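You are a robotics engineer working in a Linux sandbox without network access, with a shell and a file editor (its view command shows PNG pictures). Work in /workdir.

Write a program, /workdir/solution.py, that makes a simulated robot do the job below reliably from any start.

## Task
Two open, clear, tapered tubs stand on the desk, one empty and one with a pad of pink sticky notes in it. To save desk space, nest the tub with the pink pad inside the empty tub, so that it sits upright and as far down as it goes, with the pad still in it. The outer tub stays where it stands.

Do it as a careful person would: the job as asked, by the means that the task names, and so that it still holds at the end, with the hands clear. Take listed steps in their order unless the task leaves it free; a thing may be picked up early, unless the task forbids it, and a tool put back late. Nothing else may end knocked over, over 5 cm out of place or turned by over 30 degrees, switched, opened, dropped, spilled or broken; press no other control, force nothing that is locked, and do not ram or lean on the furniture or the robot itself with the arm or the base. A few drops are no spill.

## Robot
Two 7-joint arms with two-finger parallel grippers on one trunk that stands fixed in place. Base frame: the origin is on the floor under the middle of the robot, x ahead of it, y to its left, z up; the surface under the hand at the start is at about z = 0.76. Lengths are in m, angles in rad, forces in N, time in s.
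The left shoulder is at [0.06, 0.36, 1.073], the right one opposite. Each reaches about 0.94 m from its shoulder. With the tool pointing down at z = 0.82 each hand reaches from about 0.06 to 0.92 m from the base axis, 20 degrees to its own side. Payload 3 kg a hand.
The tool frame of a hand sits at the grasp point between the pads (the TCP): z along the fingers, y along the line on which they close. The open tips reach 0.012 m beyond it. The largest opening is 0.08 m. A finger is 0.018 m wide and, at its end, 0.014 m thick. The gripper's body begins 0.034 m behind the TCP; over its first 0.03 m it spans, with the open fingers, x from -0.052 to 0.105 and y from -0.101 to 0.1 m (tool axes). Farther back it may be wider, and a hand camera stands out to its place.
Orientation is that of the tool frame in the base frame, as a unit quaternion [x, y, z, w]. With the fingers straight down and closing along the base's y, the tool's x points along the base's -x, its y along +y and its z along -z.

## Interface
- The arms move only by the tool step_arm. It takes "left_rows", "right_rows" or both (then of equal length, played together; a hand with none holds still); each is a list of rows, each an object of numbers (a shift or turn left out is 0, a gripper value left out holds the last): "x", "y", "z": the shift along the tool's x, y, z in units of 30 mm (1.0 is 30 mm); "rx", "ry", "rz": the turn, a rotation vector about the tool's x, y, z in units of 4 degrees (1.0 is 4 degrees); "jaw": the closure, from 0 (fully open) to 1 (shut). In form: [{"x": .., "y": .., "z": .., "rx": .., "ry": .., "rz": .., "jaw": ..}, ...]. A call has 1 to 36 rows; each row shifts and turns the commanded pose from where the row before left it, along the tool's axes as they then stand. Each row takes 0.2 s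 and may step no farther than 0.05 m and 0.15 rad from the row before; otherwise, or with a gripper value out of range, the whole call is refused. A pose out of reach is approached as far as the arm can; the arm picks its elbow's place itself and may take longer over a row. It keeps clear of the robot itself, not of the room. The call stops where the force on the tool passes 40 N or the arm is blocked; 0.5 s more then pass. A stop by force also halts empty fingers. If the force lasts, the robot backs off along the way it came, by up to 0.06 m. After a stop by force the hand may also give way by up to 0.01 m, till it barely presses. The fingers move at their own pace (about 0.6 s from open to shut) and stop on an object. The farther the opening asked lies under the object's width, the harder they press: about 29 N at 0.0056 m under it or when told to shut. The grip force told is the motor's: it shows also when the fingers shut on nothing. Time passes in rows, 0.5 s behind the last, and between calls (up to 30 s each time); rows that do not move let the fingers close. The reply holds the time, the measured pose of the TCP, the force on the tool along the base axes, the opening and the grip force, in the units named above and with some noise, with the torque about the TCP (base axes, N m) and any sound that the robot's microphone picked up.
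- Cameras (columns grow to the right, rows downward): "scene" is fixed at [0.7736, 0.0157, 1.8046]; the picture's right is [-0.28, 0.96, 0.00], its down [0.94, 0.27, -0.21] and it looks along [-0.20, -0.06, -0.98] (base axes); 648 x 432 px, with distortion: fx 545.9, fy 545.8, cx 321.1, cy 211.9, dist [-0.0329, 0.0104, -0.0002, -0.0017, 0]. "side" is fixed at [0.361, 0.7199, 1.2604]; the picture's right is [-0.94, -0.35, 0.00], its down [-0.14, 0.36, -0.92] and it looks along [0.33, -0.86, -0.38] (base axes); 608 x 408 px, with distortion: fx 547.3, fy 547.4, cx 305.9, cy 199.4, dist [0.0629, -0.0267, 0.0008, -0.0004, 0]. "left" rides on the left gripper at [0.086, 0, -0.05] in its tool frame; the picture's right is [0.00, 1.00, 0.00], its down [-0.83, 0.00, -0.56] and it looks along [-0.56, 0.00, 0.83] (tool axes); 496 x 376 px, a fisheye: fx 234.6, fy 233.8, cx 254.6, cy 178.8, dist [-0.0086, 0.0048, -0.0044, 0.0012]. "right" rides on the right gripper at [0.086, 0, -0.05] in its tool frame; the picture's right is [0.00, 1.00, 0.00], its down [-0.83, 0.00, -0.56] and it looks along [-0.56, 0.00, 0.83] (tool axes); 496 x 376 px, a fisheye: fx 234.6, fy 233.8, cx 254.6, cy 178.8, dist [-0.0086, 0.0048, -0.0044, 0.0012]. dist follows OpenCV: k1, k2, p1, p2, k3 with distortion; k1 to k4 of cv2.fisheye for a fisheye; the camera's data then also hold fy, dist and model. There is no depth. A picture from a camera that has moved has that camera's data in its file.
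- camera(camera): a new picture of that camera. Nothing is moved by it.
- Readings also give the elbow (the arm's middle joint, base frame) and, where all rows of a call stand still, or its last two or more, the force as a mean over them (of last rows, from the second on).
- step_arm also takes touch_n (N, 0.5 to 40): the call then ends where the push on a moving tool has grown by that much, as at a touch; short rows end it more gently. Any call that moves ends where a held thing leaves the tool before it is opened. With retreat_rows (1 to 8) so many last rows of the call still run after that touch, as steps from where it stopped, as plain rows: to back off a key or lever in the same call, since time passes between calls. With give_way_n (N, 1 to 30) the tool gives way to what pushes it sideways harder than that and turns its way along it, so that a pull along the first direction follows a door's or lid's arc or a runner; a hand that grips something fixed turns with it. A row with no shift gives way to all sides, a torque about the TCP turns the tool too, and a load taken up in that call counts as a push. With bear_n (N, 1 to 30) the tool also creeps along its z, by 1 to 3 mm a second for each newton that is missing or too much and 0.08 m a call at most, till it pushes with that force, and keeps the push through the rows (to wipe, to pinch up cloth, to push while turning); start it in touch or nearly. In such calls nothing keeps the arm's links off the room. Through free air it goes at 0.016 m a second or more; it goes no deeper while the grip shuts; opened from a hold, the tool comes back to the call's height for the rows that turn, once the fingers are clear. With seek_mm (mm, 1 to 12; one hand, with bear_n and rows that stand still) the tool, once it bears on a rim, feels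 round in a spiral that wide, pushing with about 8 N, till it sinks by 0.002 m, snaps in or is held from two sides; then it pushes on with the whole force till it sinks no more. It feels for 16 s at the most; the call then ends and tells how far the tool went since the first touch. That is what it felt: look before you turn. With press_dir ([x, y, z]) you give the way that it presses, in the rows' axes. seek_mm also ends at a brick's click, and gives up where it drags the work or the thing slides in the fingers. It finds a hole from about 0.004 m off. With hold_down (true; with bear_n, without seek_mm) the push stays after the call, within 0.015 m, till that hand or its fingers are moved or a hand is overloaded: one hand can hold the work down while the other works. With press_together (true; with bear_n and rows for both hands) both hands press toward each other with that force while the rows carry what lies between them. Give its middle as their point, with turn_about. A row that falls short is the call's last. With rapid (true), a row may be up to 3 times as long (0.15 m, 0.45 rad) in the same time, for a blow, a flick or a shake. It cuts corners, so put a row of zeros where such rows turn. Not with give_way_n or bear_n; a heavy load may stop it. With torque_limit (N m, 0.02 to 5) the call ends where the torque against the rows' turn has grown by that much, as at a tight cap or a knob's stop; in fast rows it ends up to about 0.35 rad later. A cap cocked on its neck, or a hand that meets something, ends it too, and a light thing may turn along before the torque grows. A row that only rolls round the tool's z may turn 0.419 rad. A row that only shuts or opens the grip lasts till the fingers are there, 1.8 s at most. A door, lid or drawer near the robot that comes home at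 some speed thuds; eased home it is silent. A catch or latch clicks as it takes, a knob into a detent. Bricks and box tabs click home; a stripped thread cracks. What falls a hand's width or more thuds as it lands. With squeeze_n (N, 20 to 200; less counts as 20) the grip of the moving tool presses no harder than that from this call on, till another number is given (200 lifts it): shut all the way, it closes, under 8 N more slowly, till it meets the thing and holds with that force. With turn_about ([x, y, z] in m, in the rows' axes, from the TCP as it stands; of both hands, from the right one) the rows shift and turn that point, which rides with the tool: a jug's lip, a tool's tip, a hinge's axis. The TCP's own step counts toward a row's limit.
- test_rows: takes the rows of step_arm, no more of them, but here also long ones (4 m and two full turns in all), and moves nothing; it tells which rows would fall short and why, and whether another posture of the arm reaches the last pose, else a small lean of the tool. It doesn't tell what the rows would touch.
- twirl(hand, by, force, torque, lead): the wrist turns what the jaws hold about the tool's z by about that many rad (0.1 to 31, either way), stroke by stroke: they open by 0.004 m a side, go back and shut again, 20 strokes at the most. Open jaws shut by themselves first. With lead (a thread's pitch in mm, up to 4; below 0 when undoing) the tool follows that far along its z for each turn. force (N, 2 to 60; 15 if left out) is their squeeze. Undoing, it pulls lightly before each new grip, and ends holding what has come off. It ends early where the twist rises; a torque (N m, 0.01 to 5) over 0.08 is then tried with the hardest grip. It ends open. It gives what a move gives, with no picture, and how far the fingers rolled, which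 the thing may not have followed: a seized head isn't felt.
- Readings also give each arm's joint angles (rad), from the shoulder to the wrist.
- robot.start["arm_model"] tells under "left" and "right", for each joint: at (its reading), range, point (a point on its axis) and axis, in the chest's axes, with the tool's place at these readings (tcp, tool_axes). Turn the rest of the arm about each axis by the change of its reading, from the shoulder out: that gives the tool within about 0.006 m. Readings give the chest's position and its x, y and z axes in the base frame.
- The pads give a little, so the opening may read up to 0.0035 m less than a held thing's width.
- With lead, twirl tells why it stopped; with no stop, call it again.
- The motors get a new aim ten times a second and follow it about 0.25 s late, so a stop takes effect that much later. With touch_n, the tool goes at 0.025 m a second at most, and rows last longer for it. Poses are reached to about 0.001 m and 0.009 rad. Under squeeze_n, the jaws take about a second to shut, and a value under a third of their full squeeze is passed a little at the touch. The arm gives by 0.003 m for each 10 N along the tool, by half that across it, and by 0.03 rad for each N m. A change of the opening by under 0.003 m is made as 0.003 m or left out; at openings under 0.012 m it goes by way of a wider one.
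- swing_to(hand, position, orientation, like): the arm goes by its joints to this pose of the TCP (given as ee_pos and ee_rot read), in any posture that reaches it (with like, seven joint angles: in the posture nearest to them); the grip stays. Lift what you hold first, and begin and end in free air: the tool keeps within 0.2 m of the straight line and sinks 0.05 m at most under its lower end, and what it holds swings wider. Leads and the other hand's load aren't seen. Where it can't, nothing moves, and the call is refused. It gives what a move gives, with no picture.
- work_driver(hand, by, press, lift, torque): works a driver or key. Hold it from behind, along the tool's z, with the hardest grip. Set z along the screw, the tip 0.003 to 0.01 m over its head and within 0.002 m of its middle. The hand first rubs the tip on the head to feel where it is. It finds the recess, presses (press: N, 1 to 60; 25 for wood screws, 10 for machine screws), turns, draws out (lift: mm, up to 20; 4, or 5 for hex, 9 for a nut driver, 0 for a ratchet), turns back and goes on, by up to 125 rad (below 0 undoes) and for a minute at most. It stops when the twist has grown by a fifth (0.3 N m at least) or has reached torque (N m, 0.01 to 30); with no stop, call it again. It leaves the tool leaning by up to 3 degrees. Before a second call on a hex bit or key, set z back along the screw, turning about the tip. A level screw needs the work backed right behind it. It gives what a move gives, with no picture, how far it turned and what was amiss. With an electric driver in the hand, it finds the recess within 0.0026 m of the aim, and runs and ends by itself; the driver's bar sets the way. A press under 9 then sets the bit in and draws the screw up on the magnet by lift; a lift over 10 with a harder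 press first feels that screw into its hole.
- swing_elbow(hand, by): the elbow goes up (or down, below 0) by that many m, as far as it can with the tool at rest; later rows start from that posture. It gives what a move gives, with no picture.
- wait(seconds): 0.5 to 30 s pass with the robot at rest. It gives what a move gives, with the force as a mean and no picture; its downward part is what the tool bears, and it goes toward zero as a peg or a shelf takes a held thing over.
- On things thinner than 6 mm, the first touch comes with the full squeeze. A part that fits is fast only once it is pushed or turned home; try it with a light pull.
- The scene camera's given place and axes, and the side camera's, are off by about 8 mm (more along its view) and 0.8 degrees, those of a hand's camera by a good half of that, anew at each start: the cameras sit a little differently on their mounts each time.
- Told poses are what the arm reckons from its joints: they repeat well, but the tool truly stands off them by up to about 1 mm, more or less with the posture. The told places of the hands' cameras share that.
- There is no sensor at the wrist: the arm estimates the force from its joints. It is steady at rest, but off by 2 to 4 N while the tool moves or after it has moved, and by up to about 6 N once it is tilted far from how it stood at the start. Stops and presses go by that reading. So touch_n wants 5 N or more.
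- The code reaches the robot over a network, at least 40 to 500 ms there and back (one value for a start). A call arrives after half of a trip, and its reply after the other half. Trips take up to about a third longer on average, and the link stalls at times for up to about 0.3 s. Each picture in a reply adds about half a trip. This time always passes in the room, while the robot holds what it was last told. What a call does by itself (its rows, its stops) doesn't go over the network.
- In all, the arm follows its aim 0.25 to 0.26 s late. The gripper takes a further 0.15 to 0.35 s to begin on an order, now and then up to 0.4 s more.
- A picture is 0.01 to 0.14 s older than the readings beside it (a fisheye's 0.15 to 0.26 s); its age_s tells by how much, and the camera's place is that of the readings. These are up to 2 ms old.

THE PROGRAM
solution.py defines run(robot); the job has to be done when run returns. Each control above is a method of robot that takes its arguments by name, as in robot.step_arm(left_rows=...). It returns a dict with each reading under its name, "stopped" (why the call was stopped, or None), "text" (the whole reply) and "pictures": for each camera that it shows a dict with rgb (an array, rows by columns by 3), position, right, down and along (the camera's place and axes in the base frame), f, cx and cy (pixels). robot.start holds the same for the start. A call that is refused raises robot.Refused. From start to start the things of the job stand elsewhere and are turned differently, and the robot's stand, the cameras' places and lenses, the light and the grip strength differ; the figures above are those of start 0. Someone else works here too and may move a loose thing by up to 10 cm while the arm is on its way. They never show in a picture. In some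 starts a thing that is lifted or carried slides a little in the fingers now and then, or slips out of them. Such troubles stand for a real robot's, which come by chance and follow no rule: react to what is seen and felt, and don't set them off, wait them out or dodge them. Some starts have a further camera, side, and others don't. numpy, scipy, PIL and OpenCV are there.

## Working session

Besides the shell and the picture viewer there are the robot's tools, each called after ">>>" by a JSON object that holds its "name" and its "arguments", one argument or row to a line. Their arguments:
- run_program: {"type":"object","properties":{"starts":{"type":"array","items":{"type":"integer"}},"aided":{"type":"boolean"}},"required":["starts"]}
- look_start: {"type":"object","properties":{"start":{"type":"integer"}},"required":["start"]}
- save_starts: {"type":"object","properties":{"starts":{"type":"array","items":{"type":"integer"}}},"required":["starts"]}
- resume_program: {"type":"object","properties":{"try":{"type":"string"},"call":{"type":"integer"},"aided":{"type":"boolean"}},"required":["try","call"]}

Start 0 reads:
t: 0.0
left_ee_pos: [0.5757, 0.2789, 1.1278]
left_ee_rot: [0.0, 1.0, 0.0, 0.0]
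left_ft_force: [0.0, 0.0, 0.0]
left_moment: [0.0, 0.0, 0.0]
left_grip_width: 0.08
left_grasp_force: 0.1
left_joint angles: [0.07, -0.113, 0.082, 2.054, 0.01, 1.203, 0.148]
left_elbow: [0.105, 0.35, 1.3959]
right_ee_pos: [0.5807, -0.1763, 1.1505]
right_ee_rot: [0.0, 1.0, 0.0, 0.0]
right_ft_force: [0.0, 0.0, 0.0]
right_moment: [0.0, 0.0, 0.0]
right_grip_width: 0.08
right_grasp_force: 0.0
right_joint angles: [0.237, -0.031, 0.101, 1.899, 0.003, 1.272, 0.337]
right_elbow: [0.128, -0.3351, 1.3911]
chest position: [-0.0002, 0.0, 1.0728]
chest axes: [[1.0, -0.0002, 0.0], [0.0002, 1.0, 0.0], [0.0, 0.0, 1.0]]
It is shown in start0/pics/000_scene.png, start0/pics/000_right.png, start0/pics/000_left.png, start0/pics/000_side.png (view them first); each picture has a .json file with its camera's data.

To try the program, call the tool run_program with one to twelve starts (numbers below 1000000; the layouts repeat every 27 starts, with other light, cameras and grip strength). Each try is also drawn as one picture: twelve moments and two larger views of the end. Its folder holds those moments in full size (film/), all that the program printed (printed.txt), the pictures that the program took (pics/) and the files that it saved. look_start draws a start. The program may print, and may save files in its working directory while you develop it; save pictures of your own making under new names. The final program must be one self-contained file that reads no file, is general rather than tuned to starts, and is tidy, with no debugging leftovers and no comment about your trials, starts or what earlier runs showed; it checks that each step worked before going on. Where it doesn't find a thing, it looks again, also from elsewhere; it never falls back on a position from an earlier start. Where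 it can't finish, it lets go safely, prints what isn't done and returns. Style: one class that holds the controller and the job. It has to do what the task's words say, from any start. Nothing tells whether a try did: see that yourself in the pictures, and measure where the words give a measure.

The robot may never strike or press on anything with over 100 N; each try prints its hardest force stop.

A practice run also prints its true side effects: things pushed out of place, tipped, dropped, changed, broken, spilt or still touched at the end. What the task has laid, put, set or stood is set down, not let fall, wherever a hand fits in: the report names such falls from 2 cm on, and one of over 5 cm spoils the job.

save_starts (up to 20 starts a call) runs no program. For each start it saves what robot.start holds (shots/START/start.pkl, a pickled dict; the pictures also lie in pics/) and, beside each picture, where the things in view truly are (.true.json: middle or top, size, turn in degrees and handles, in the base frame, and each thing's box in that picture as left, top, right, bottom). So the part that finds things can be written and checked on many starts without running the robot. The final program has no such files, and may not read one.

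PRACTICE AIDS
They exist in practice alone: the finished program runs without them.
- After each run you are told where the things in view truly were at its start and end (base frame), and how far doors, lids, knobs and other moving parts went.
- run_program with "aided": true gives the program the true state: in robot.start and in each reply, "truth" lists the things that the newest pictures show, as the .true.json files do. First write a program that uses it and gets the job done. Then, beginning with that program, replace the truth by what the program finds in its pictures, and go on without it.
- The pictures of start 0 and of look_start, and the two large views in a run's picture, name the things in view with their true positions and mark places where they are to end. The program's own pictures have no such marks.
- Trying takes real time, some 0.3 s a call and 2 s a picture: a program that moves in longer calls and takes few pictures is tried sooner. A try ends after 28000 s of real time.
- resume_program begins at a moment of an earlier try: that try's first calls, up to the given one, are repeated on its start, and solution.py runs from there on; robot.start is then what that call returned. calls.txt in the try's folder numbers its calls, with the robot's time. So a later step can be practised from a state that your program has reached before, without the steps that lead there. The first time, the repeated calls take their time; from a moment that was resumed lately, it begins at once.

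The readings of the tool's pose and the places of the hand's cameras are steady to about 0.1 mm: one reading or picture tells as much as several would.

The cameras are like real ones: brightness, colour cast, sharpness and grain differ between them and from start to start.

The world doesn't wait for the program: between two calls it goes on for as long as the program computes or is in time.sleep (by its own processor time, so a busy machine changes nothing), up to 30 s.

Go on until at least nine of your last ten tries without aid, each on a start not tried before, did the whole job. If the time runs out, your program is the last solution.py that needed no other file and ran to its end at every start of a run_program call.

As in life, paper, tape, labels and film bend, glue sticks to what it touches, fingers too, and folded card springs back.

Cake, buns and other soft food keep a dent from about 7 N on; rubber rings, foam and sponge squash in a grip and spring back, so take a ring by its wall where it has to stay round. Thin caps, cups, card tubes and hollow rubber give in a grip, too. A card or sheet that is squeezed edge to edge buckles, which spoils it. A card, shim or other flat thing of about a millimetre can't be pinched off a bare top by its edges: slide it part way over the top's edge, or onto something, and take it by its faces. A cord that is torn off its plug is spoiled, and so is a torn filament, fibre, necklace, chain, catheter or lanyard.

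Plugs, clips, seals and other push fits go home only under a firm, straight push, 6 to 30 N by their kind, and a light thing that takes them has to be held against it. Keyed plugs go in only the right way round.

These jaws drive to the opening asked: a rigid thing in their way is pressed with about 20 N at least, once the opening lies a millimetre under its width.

```bash
cd /workdir; ls -laR . | head -50; cat start0/pics/*.json; nproc; free -g; python3 -c "import cv2, numpy, scipy; print(cv2.__version__, numpy.__version__, scipy.__version__)"; pip list 2>/dev/null
```

```text
.:
total 16
drwxr-xr-x  4 agent agent 4096 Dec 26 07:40 .
drwxr-xr-x 22 root  root  4096 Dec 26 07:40 ..
drwxr-xr-x  2 agent agent 4096 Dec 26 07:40 pics
drwxr-xr-x  3 agent agent 4096 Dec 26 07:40 start0

./pics:
total 8
drwxr-xr-x 2 agent agent 4096 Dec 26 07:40 .
drwxr-xr-x 4 agent agent 4096 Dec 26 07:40 ..

./start0:
total 12
drwxr-xr-x 3 agent agent 4096 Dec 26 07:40 .
drwxr-xr-x 4 agent agent 4096 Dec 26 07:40 ..
drwxr-xr-x 2 agent agent 4096 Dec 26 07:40 pics

./start0/pics:
total 1276
drwxr-xr-x 2 agent agent   4096 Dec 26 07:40 .
drwxr-xr-x 3 agent agent   4096 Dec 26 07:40 ..
-rw-r--r-- 1 agent agent    271 Jan  1  1970 000_left.json
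-rw-r--r-- 1 agent agent 292585 Jan  1  1970 000_left.png
-rw-r--r-- 1 agent agent    274 Jan  1  1970 000_right.json
-rw-r--r-- 1 agent agent 242936 Jan  1  1970 000_right.png
-rw-r--r-- 1 agent agent    278 Jan  1  1970 000_scene.json
-rw-r--r-- 1 agent agent 437782 Jan  1  1970 000_scene.png
-rw-r--r-- 1 agent agent    277 Jan  1  1970 000_side.json
-rw-r--r-- 1 agent agent 300856 Jan  1  1970 000_side.png
{"position": [0.4895, 0.2785, 1.1788], "right": [0.0011, 1.0, 0.0006], "down": [0.8272, -0.0013, 0.5619], "along": [0.5619, -0.0001, -0.8272], "f": 234.6, "cx": 254.6, "cy": 178.8, "fy": 233.8, "dist": [-0.0086, 0.0048, -0.0044, 0.0012], "model": "fisheye", "age_s": 0.2}{"position": [0.4942, -0.1766, 1.2004], "right": [0.0012, 1.0, 0.0006], "down": [0.8268, -0.0014, 0.5626], "along": [0.5626, -0.0002, -0.8268], "f": 234.6, "cx": 254.6, "cy": 178.8, "fy": 233.8, "dist": [-0.0086, 0.0048, -0.0044, 0.0012], "model": "fisheye", "age_s": 0.232}{"position": [0.7736, 0.0157, 1.8046], "right": [-0.2792, 0.9602, 0.0], "down": [0.9397, 0.2733, -0.2056], "along": [-0.1975, -0.0574, -0.9786], "f": 545.9, "cx": 321.1, "cy": 211.9, "fy": 545.8, "dist": [-0.0329, 0.0104, -0.0002, -0.0017, 0], "model": "radial", "age_s": 0.103}{"position": [0.361, 0.7199, 1.2604], "right": [-0.9358, -0.3526, 0.0], "down": [-0.1352, 0.3587, -0.9236], "along": [0.3257, -0.8643, -0.3833], "f": 547.3, "cx": 305.9, "cy": 199.4, "fy": 547.4, "dist": [0.0629, -0.0267, 0.0008, -0.0004, 0], "model": "radial", "age_s": 0.101}2
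               total        used        free      shared  buff/cache   available
Mem:               3           0           3           0           0           3
Swap:              0           0           0
4.12.0 2.3.5 1.16.1
```

View /workdir/start0/pics/000_scene.png

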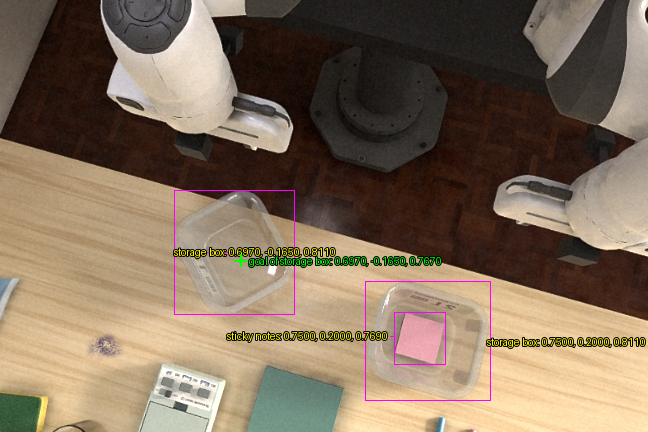

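View /workdir/start0/pics/000_right.png

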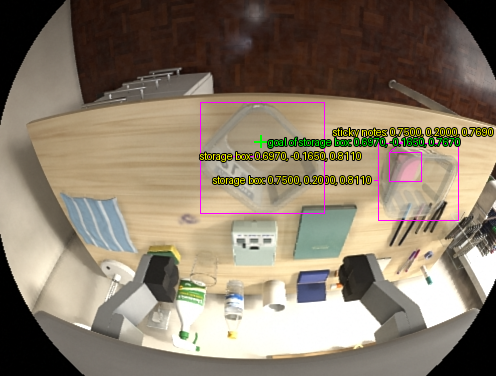

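View /workdir/start0/pics/000_left.png

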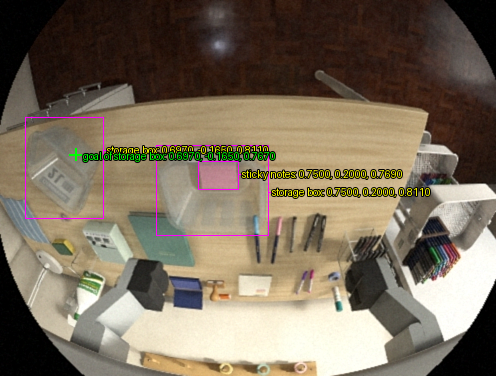

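View /workdir/start0/pics/000_side.png

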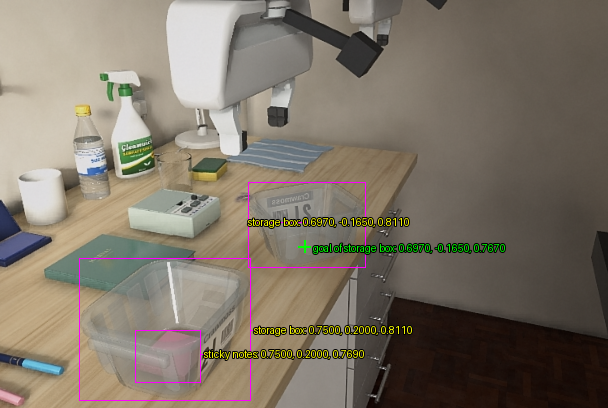

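>>> {"name": "save_starts", "arguments": {
  "starts": [0,1,2,3,4,5,6,7,8,9,10,11,12,13,14,15,16,17,18,19]
}}

```text
shots/0: start.pkl, pics/000_scene.true.json, pics/000_right.true.json, pics/000_left.true.json, pics/000_side.true.json
shots/1: start.pkl, pics/000_scene.true.json, pics/000_right.true.json, pics/000_left.true.json, pics/000_side.true.json
shots/2: start.pkl, pics/000_scene.true.json, pics/000_right.true.json, pics/000_left.true.json, pics/000_side.true.json
shots/3: start.pkl, pics/000_scene.true.json, pics/000_right.true.json, pics/000_left.true.json, pics/000_side.true.json
shots/4: start.pkl, pics/000_scene.true.json, pics/000_right.true.json, pics/000_left.true.json, pics/000_side.true.json
shots/5: start.pkl, pics/000_scene.true.json, pics/000_right.true.json, pics/000_left.true.json, pics/000_side.true.json
shots/6: start.pkl, pics/000_scene.true.json, pics/000_right.true.json, pics/000_left.true.json, pics/000_side.true.json
shots/7: start.pkl, pics/000_scene.true.json, pics/000_right.true.json, pics/000_left.true.json, pics/000_side.true.json
shots/8: start.pkl, pics/000_scene.true.json, pics/000_right.true.json, pics/000_left.true.json, pics/000_side.true.json
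shots/9: start.pkl, pics/000_scene.true.json, pics/000_right.true.json, pics/000_left.true.json, pics/000_side.true.json
shots/10: start.pkl, pics/000_scene.true.json, pics/000_right.true.json, pics/000_left.true.json, pics/000_side.true.json
shots/11: start.pkl, pics/000_scene.true.json, pics/000_right.true.json, pics/000_left.true.json, pics/000_side.true.json
shots/12: start.pkl, pics/000_scene.true.json, pics/000_right.true.json, pics/000_left.true.json, pics/000_side.true.json
shots/13: start.pkl, pics/000_scene.true.json, pics/000_right.true.json, pics/000_left.true.json, pics/000_side.true.json
shots/14: start.pkl, pics/000_scene.true.json, pics/000_right.true.json, pics/000_left.true.json, pics/000_side.true.json
shots/15: start.pkl, pics/000_scene.true.json, pics/000_right.true.json, pics/000_left.true.json, pics/000_side.true.json
shots/16: start.pkl, pics/000_scene.true.json, pics/000_right.true.json, pics/000_left.true.json, pics/000_side.true.json
shots/17: start.pkl, pics/000_scene.true.json, pics/000_right.true.json, pics/000_left.true.json, pics/000_side.true.json
shots/18: start.pkl, pics/000_scene.true.json, pics/000_right.true.json, pics/000_left.true.json, pics/000_side.true.json
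shots/19: start.pkl, pics/000_scene.true.json, pics/000_right.true.json, pics/000_left.true.json, pics/000_side.true.json
```

>>> {"name": "save_starts", "arguments": {
  "starts": [20,21,22,23,24,25,26,27,28,29,30,31,32,33,34,35,36,37,38,39]
}}

```text
shots/20: start.pkl, pics/000_scene.true.json, pics/000_right.true.json, pics/000_left.true.json, pics/000_side.true.json
shots/21: start.pkl, pics/000_scene.true.json, pics/000_right.true.json, pics/000_left.true.json, pics/000_side.true.json
shots/22: start.pkl, pics/000_scene.true.json, pics/000_right.true.json, pics/000_left.true.json, pics/000_side.true.json
shots/23: start.pkl, pics/000_scene.true.json, pics/000_right.true.json, pics/000_left.true.json, pics/000_side.true.json
shots/24: start.pkl, pics/000_scene.true.json, pics/000_right.true.json, pics/000_left.true.json, pics/000_side.true.json
shots/25: start.pkl, pics/000_scene.true.json, pics/000_right.true.json, pics/000_left.true.json, pics/000_side.true.json
shots/26: start.pkl, pics/000_scene.true.json, pics/000_right.true.json, pics/000_left.true.json, pics/000_side.true.json
shots/27: start.pkl, pics/000_scene.true.json, pics/000_right.true.json, pics/000_left.true.json, pics/000_side.true.json
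shots/28: start.pkl, pics/000_scene.true.json, pics/000_right.true.json, pics/000_left.true.json, pics/000_side.true.json
shots/29: start.pkl, pics/000_scene.true.json, pics/000_right.true.json, pics/000_left.true.json, pics/000_side.true.json
shots/30: start.pkl, pics/000_scene.true.json, pics/000_right.true.json, pics/000_left.true.json, pics/000_side.true.json
shots/31: start.pkl, pics/000_scene.true.json, pics/000_right.true.json, pics/000_left.true.json, pics/000_side.true.json
shots/32: start.pkl, pics/000_scene.true.json, pics/000_right.true.json, pics/000_left.true.json, pics/000_side.true.json
shots/33: start.pkl, pics/000_scene.true.json, pics/000_right.true.json, pics/000_left.true.json, pics/000_side.true.json
shots/34: start.pkl, pics/000_scene.true.json, pics/000_right.true.json, pics/000_left.true.json, pics/000_side.true.json
shots/35: start.pkl, pics/000_scene.true.json, pics/000_right.true.json, pics/000_left.true.json, pics/000_side.true.json
shots/36: start.pkl, pics/000_scene.true.json, pics/000_right.true.json, pics/000_left.true.json, pics/000_side.true.json
shots/37: start.pkl, pics/000_scene.true.json, pics/000_right.true.json, pics/000_left.true.json, pics/000_side.true.json
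shots/38: start.pkl, pics/000_scene.true.json, pics/000_right.true.json, pics/000_left.true.json, pics/000_side.true.json
shots/39: start.pkl, pics/000_scene.true.json, pics/000_right.true.json, pics/000_left.true.json, pics/000_side.true.json
```

```bash
cd /workdir; ls -R shots/0; cat shots/0/pics/000_scene.true.json; echo; cat shots/0/pics/000_right.true.json; echo; python3 -c "
import pickle
d=pickle.load(open('shots/0/start.pkl','rb'))
for k,v in d.items():
    if k=='pictures':
        for c,p in v.items(): print(c,{a:(b if a!='rgb' else b.shape) for a,b in p.items()})
    else: print(k,':',v)
"
```

```text
shots/0:
pics
start.pkl

shots/0/pics:
000_left.json
000_left.png
000_left.true.json
000_right.json
000_right.png
000_right.true.json
000_scene.json
000_scene.png
000_scene.true.json
000_side.json
000_side.png
000_side.true.json
{"time_s": 0.0, "things": [{"name": "storage box", "centre": [0.75, 0.2, 0.811], "size": [0.191, 0.171, 0.102], "yaw": -90.0, "tilt": 0, "foot_top_z": [0.76, 0.862], "box": [365, 281, 490, 400]}, {"name": "storage box", "centre": [0.697, -0.165, 0.811], "size": [0.191, 0.171, 0.102], "yaw": 45.0, "tilt": 0, "foot_top_z": [0.76, 0.862], "box": [174, 190, 294, 314]}, {"name": "sticky notes", "centre": [0.75, 0.2, 0.769], "size": [0.076, 0.076, 0.01], "yaw": -90.0, "tilt": 0, "foot_top_z": [0.764, 0.774], "box": [394, 312, 445, 364]}]}
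{"time_s": 0.0, "things": [{"name": "storage box", "centre": [0.75, 0.2, 0.811], "size": [0.191, 0.171, 0.102], "yaw": -90.0, "tilt": 0, "foot_top_z": [0.76, 0.862], "box": [378, 143, 458, 220]}, {"name": "storage box", "centre": [0.697, -0.165, 0.811], "size": [0.191, 0.171, 0.102], "yaw": 45.0, "tilt": 0, "foot_top_z": [0.76, 0.862], "box": [200, 102, 324, 213]}, {"name": "sticky notes", "centre": [0.75, 0.2, 0.769], "size": [0.076, 0.076, 0.01], "yaw": -90.0, "tilt": 0, "foot_top_z": [0.764, 0.774], "box": [389, 152, 421, 181]}]}
stopped : None
text : t: 0.0
left_ee_pos: [0.5757, 0.2789, 1.1278]
left_ee_rot: [0.0, 1.0, 0.0, 0.0]
left_ft_force: [0.0, 0.0, 0.0]
left_moment: [0.0, 0.0, 0.0]
left_grip_width: 0.08
left_grasp_force: 0.1
left_joint angles: [0.07, -0.113, 0.082, 2.054, 0.01, 1.203, 0.148]
left_elbow: [0.105, 0.35, 1.3959]
right_ee_pos: [0.5807, -0.1763, 1.1505]
right_ee_rot: [0.0, 1.0, 0.0, 0.0]
right_ft_force: [0.0, 0.0, 0.0]
right_moment: [0.0, 0.0, 0.0]
right_grip_width: 0.08
right_grasp_force: 0.0
right_joint angles: [0.237, -0.031, 0.101, 1.899, 0.003, 1.272, 0.337]
right_elbow: [0.128, -0.3351, 1.3911]
chest position: [-0.0002, 0.0, 1.0728]
chest axes: [[1.0, -0.0002, 0.0], [0.0002, 1.0, 0.0], [0.0, 0.0, 1.0]]
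t : 0.0
left_ee_pos : [0.5757, 0.2789, 1.1278]
left_ee_rot : [0.0, 1.0, 0.0, 0.0]
left_ft_force : [0.0, 0.0, 0.0]
left_moment : [0.0, 0.0, 0.0]
left_grip_width : 0.08
left_grasp_force : 0.1
left_joint angles : [0.07, -0.113, 0.082, 2.054, 0.01, 1.203, 0.148]
left_elbow : [0.105, 0.35, 1.3959]
right_ee_pos : [0.5807, -0.1763, 1.1505]
right_ee_rot : [0.0, 1.0, 0.0, 0.0]
right_ft_force : [0.0, 0.0, 0.0]
right_moment : [0.0, 0.0, 0.0]
right_grip_width : 0.08
right_grasp_force : 0.0
right_joint angles : [0.237, -0.031, 0.101, 1.899, 0.003, 1.272, 0.337]
right_elbow : [0.128, -0.3351, 1.3911]
chest position : [-0.0002, 0.0, 1.0728]
chest axes : [[1.0, -0.0002, 0.0], [0.0002, 1.0, 0.0], [0.0, 0.0, 1.0]]
scene {'position': array([0.7736, 0.0157, 1.8046]), 'right': array([-0.2792,  0.9602,  0.    ]), 'down': array([ 0.9397,  0.2733, -0.2056]), 'along': array([-0.1975, -0.0574, -0.9786]), 'f': 545.9, 'cx': 321.1, 'cy': 211.9, 'fy': 545.8, 'dist': array([-0.0329,  0.0104, -0.0002, -0.0017,  0.    ]), 'model': 'radial', 'age_s': 0.103, 'rgb': (432, 648, 3)}
right {'position': array([ 0.4942, -0.1766,  1.2004]), 'right': array([1.2e-03, 1.0e+00, 6.0e-04]), 'down': array([ 0.8268, -0.0014,  0.5626]), 'along': array([ 5.626e-01, -2.000e-04, -8.268e-01]), 'f': 234.6, 'cx': 254.6, 'cy': 178.8, 'fy': 233.8, 'dist': array([-0.0086,  0.0048, -0.0044,  0.0012]), 'model': 'fisheye', 'age_s': 0.232, 'rgb': (376, 496, 3)}
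left {'position': array([0.4895, 0.2785, 1.1788]), 'right': array([1.1e-03, 1.0e+00, 6.0e-04]), 'down': array([ 0.8272, -0.0013,  0.5619]), 'along': array([ 5.619e-01, -1.000e-04, -8.272e-01]), 'f': 234.6, 'cx': 254.6, 'cy': 178.8, 'fy': 233.8, 'dist': array([-0.0086,  0.0048, -0.0044,  0.0012]), 'model': 'fisheye', 'age_s': 0.2, 'rgb': (376, 496, 3)}
side {'position': array([0.361 , 0.7199, 1.2604]), 'right': array([-0.9358, -0.3526,  0.    ]), 'down': array([-0.1352,  0.3587, -0.9236]), 'along': array([ 0.3257, -0.8643, -0.3833]), 'f': 547.3, 'cx': 305.9, 'cy': 199.4, 'fy': 547.4, 'dist': array([ 0.0629, -0.0267,  0.0008, -0.0004,  0.    ]), 'model': 'radial', 'age_s': 0.101, 'rgb': (408, 608, 3)}
arm_model : {'left': {'at': [0.07051, -0.11414, 0.08186, 2.05355, 0.00995, 1.20201, 0.148], 'range': [[-2.86234, 2.86234], [-1.72788, 1.72788], [-2.86234, 2.86234], [0.10472, 3.03687], [-2.86234, 2.86234], [-0.57596, 3.12414], [-3.64774, 2.07694]], 'point': [[0.06, 0.36, 0.0], [0.06, 0.36, 0.0], [0.0241, 0.3625, 0.3139], [0.1051, 0.35, 0.3233], [0.4886, 0.2919, 0.2618], [0.4886, 0.2919, 0.2618], [0.5757, 0.2789, 0.1548]], 'axis': [[0.0, 0.0, -1.0], [0.0705, 0.9975, 0.0], [0.1136, -0.008, -0.9935], [0.1513, 0.9884, 0.0093], [-0.9225, 0.1378, 0.3606], [0.1478, 0.989, 0.0], [0.0001, 0.0, 1.0]], 'slides': [False, False, False, False, False, False, False], 'tcp': [0.5756, 0.2789, 0.0548], 'tool_axes': [[-1.0, 0.0002, 0.0001], [0.0002, 1.0, 0.0], [-0.0001, 0.0, -1.0]]}, 'right': {'at': [0.23736, -0.03072, 0.10053, 1.89909, 0.00262, 1.27252, 0.33755], 'range': [[-2.86234, 2.86234], [-1.72788, 1.72788], [-2.86234, 2.86234], [0.10472, 3.03687], [-2.86234, 2.86234], [-0.57596, 3.12414], [-3.64774, 2.07694]], 'point': [[0.06, -0.36, 0.0], [0.06, -0.36, 0.0], [0.0506, -0.3623, 0.3159], [0.1284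, -0.3349, 0.3184], [0.4976, -0.2054, 0.2846], [0.4976, -0.2054, 0.2846], [0.5807, -0.1763, 0.1776]], 'axis': [[0.0, 0.0, 1.0], [-0.2351, 0.972, 0.0], [-0.0298, -0.0072, 0.9995], [-0.3314, 0.9435, -0.0031], [0.9023, 0.3159, -0.2934], [-0.3306, 0.9438, -0.0006], [0.0007, -0.0004, -1.0]], 'slides': [False, False, False, False, False, False, False], 'tcp': [0.5808, -0.1764, 0.0776], 'tool_axes': [[-1.0, 0.0005, -0.0007], [0.0005, 1.0, -0.0004], [0.0007, -0.0004, -1.0]]}}
```

```bash
cd /workdir; cat > lst.py <<'E'
import pickle, json, glob
for s in range(40):
    d=pickle.load(open(f'shots/{s}/start.pkl','rb'))
    th={}
    for f in glob.glob(f'shots/{s}/pics/*.true.json'):
        for t in json.load(open(f))['things']:
            th[(t['name'],tuple(t['centre']))]=t
    print(s, [k for k in ('scene','side','left','right') if k in d or k in d.get('pictures',{})], d['left_ee_pos'], d['right_ee_pos'], d['chest position'], d['left_ee_rot'])
    for t in th.values(): print('     ',t['name'],t['centre'],t['size'],t['yaw'],t['foot_top_z'])
E
python3 lst.py
```

```text
0 ['scene', 'side', 'left', 'right'] [0.5757, 0.2789, 1.1278] [0.5807, -0.1763, 1.1505] [-0.0002, 0.0, 1.0728] [0.0, 1.0, 0.0, 0.0]
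      storage box [0.75, 0.2, 0.811] [0.191, 0.171, 0.102] -90.0 [0.76, 0.862]
      storage box [0.697, -0.165, 0.811] [0.191, 0.171, 0.102] 45.0 [0.76, 0.862]
      sticky notes [0.75, 0.2, 0.769] [0.076, 0.076, 0.01] -90.0 [0.764, 0.774]
1 ['scene', 'side', 'left', 'right'] [0.5945, 0.3007, 1.1693] [0.5566, -0.2287, 1.1819] [0.0001, 0.0001, 1.0728] [0.001, 1.0, -0.001, 0.0]
      storage box [0.75, 0.15, 0.811] [0.191, 0.171, 0.102] -90.0 [0.76, 0.862]
      storage box [0.694, -0.167, 0.811] [0.191, 0.171, 0.102] 17.0 [0.76, 0.862]
2 ['scene', 'side', 'left', 'right'] [0.4801, 0.1883, 1.1369] [0.575, -0.1832, 1.1792] [0.0002, 0.0002, 1.0731] [0.0, 1.0, 0.0, 0.001]
      storage box [0.75, 0.15, 0.811] [0.191, 0.171, 0.102] -90.0 [0.76, 0.862]
      storage box [0.711, -0.156, 0.811] [0.191, 0.171, 0.102] 94.0 [0.76, 0.862]
3 ['scene', 'side', 'left', 'right'] [0.5031, 0.1473, 1.1701] [0.5837, -0.3056, 1.1433] [0.0, 0.0001, 1.0731] [0.0, 1.0, 0.0, 0.0]
      storage box [0.75, 0.1, 0.811] [0.191, 0.171, 0.102] -90.0 [0.76, 0.862]
      storage box [0.74, -0.338, 0.811] [0.191, 0.171, 0.102] -80.0 [0.76, 0.862]
4 ['scene', 'side', 'left', 'right'] [0.5564, 0.1779, 1.15] [0.544, -0.2766, 1.091] [0.0001, -0.0, 1.0728] [0.0, 1.0, -0.001, 0.001]
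      storage box [0.65, 0.2, 0.811] [0.191, 0.171, 0.102] -90.0 [0.76, 0.862]
      storage box [0.618, -0.237, 0.811] [0.191, 0.171, 0.102] -107.0 [0.76, 0.862]
      sticky notes [0.65, 0.2, 0.769] [0.076, 0.076, 0.01] -90.0 [0.764, 0.774]Traceback (most recent call last):
  File "/workdir/lst.py", line 9, in <module>
    for t in th.values(): print('     ',t['name'],t['centre'],t['size'],t['yaw'],t['foot_top_z'])
                                                              ~^^^^^^^^
KeyError: 'size'
```

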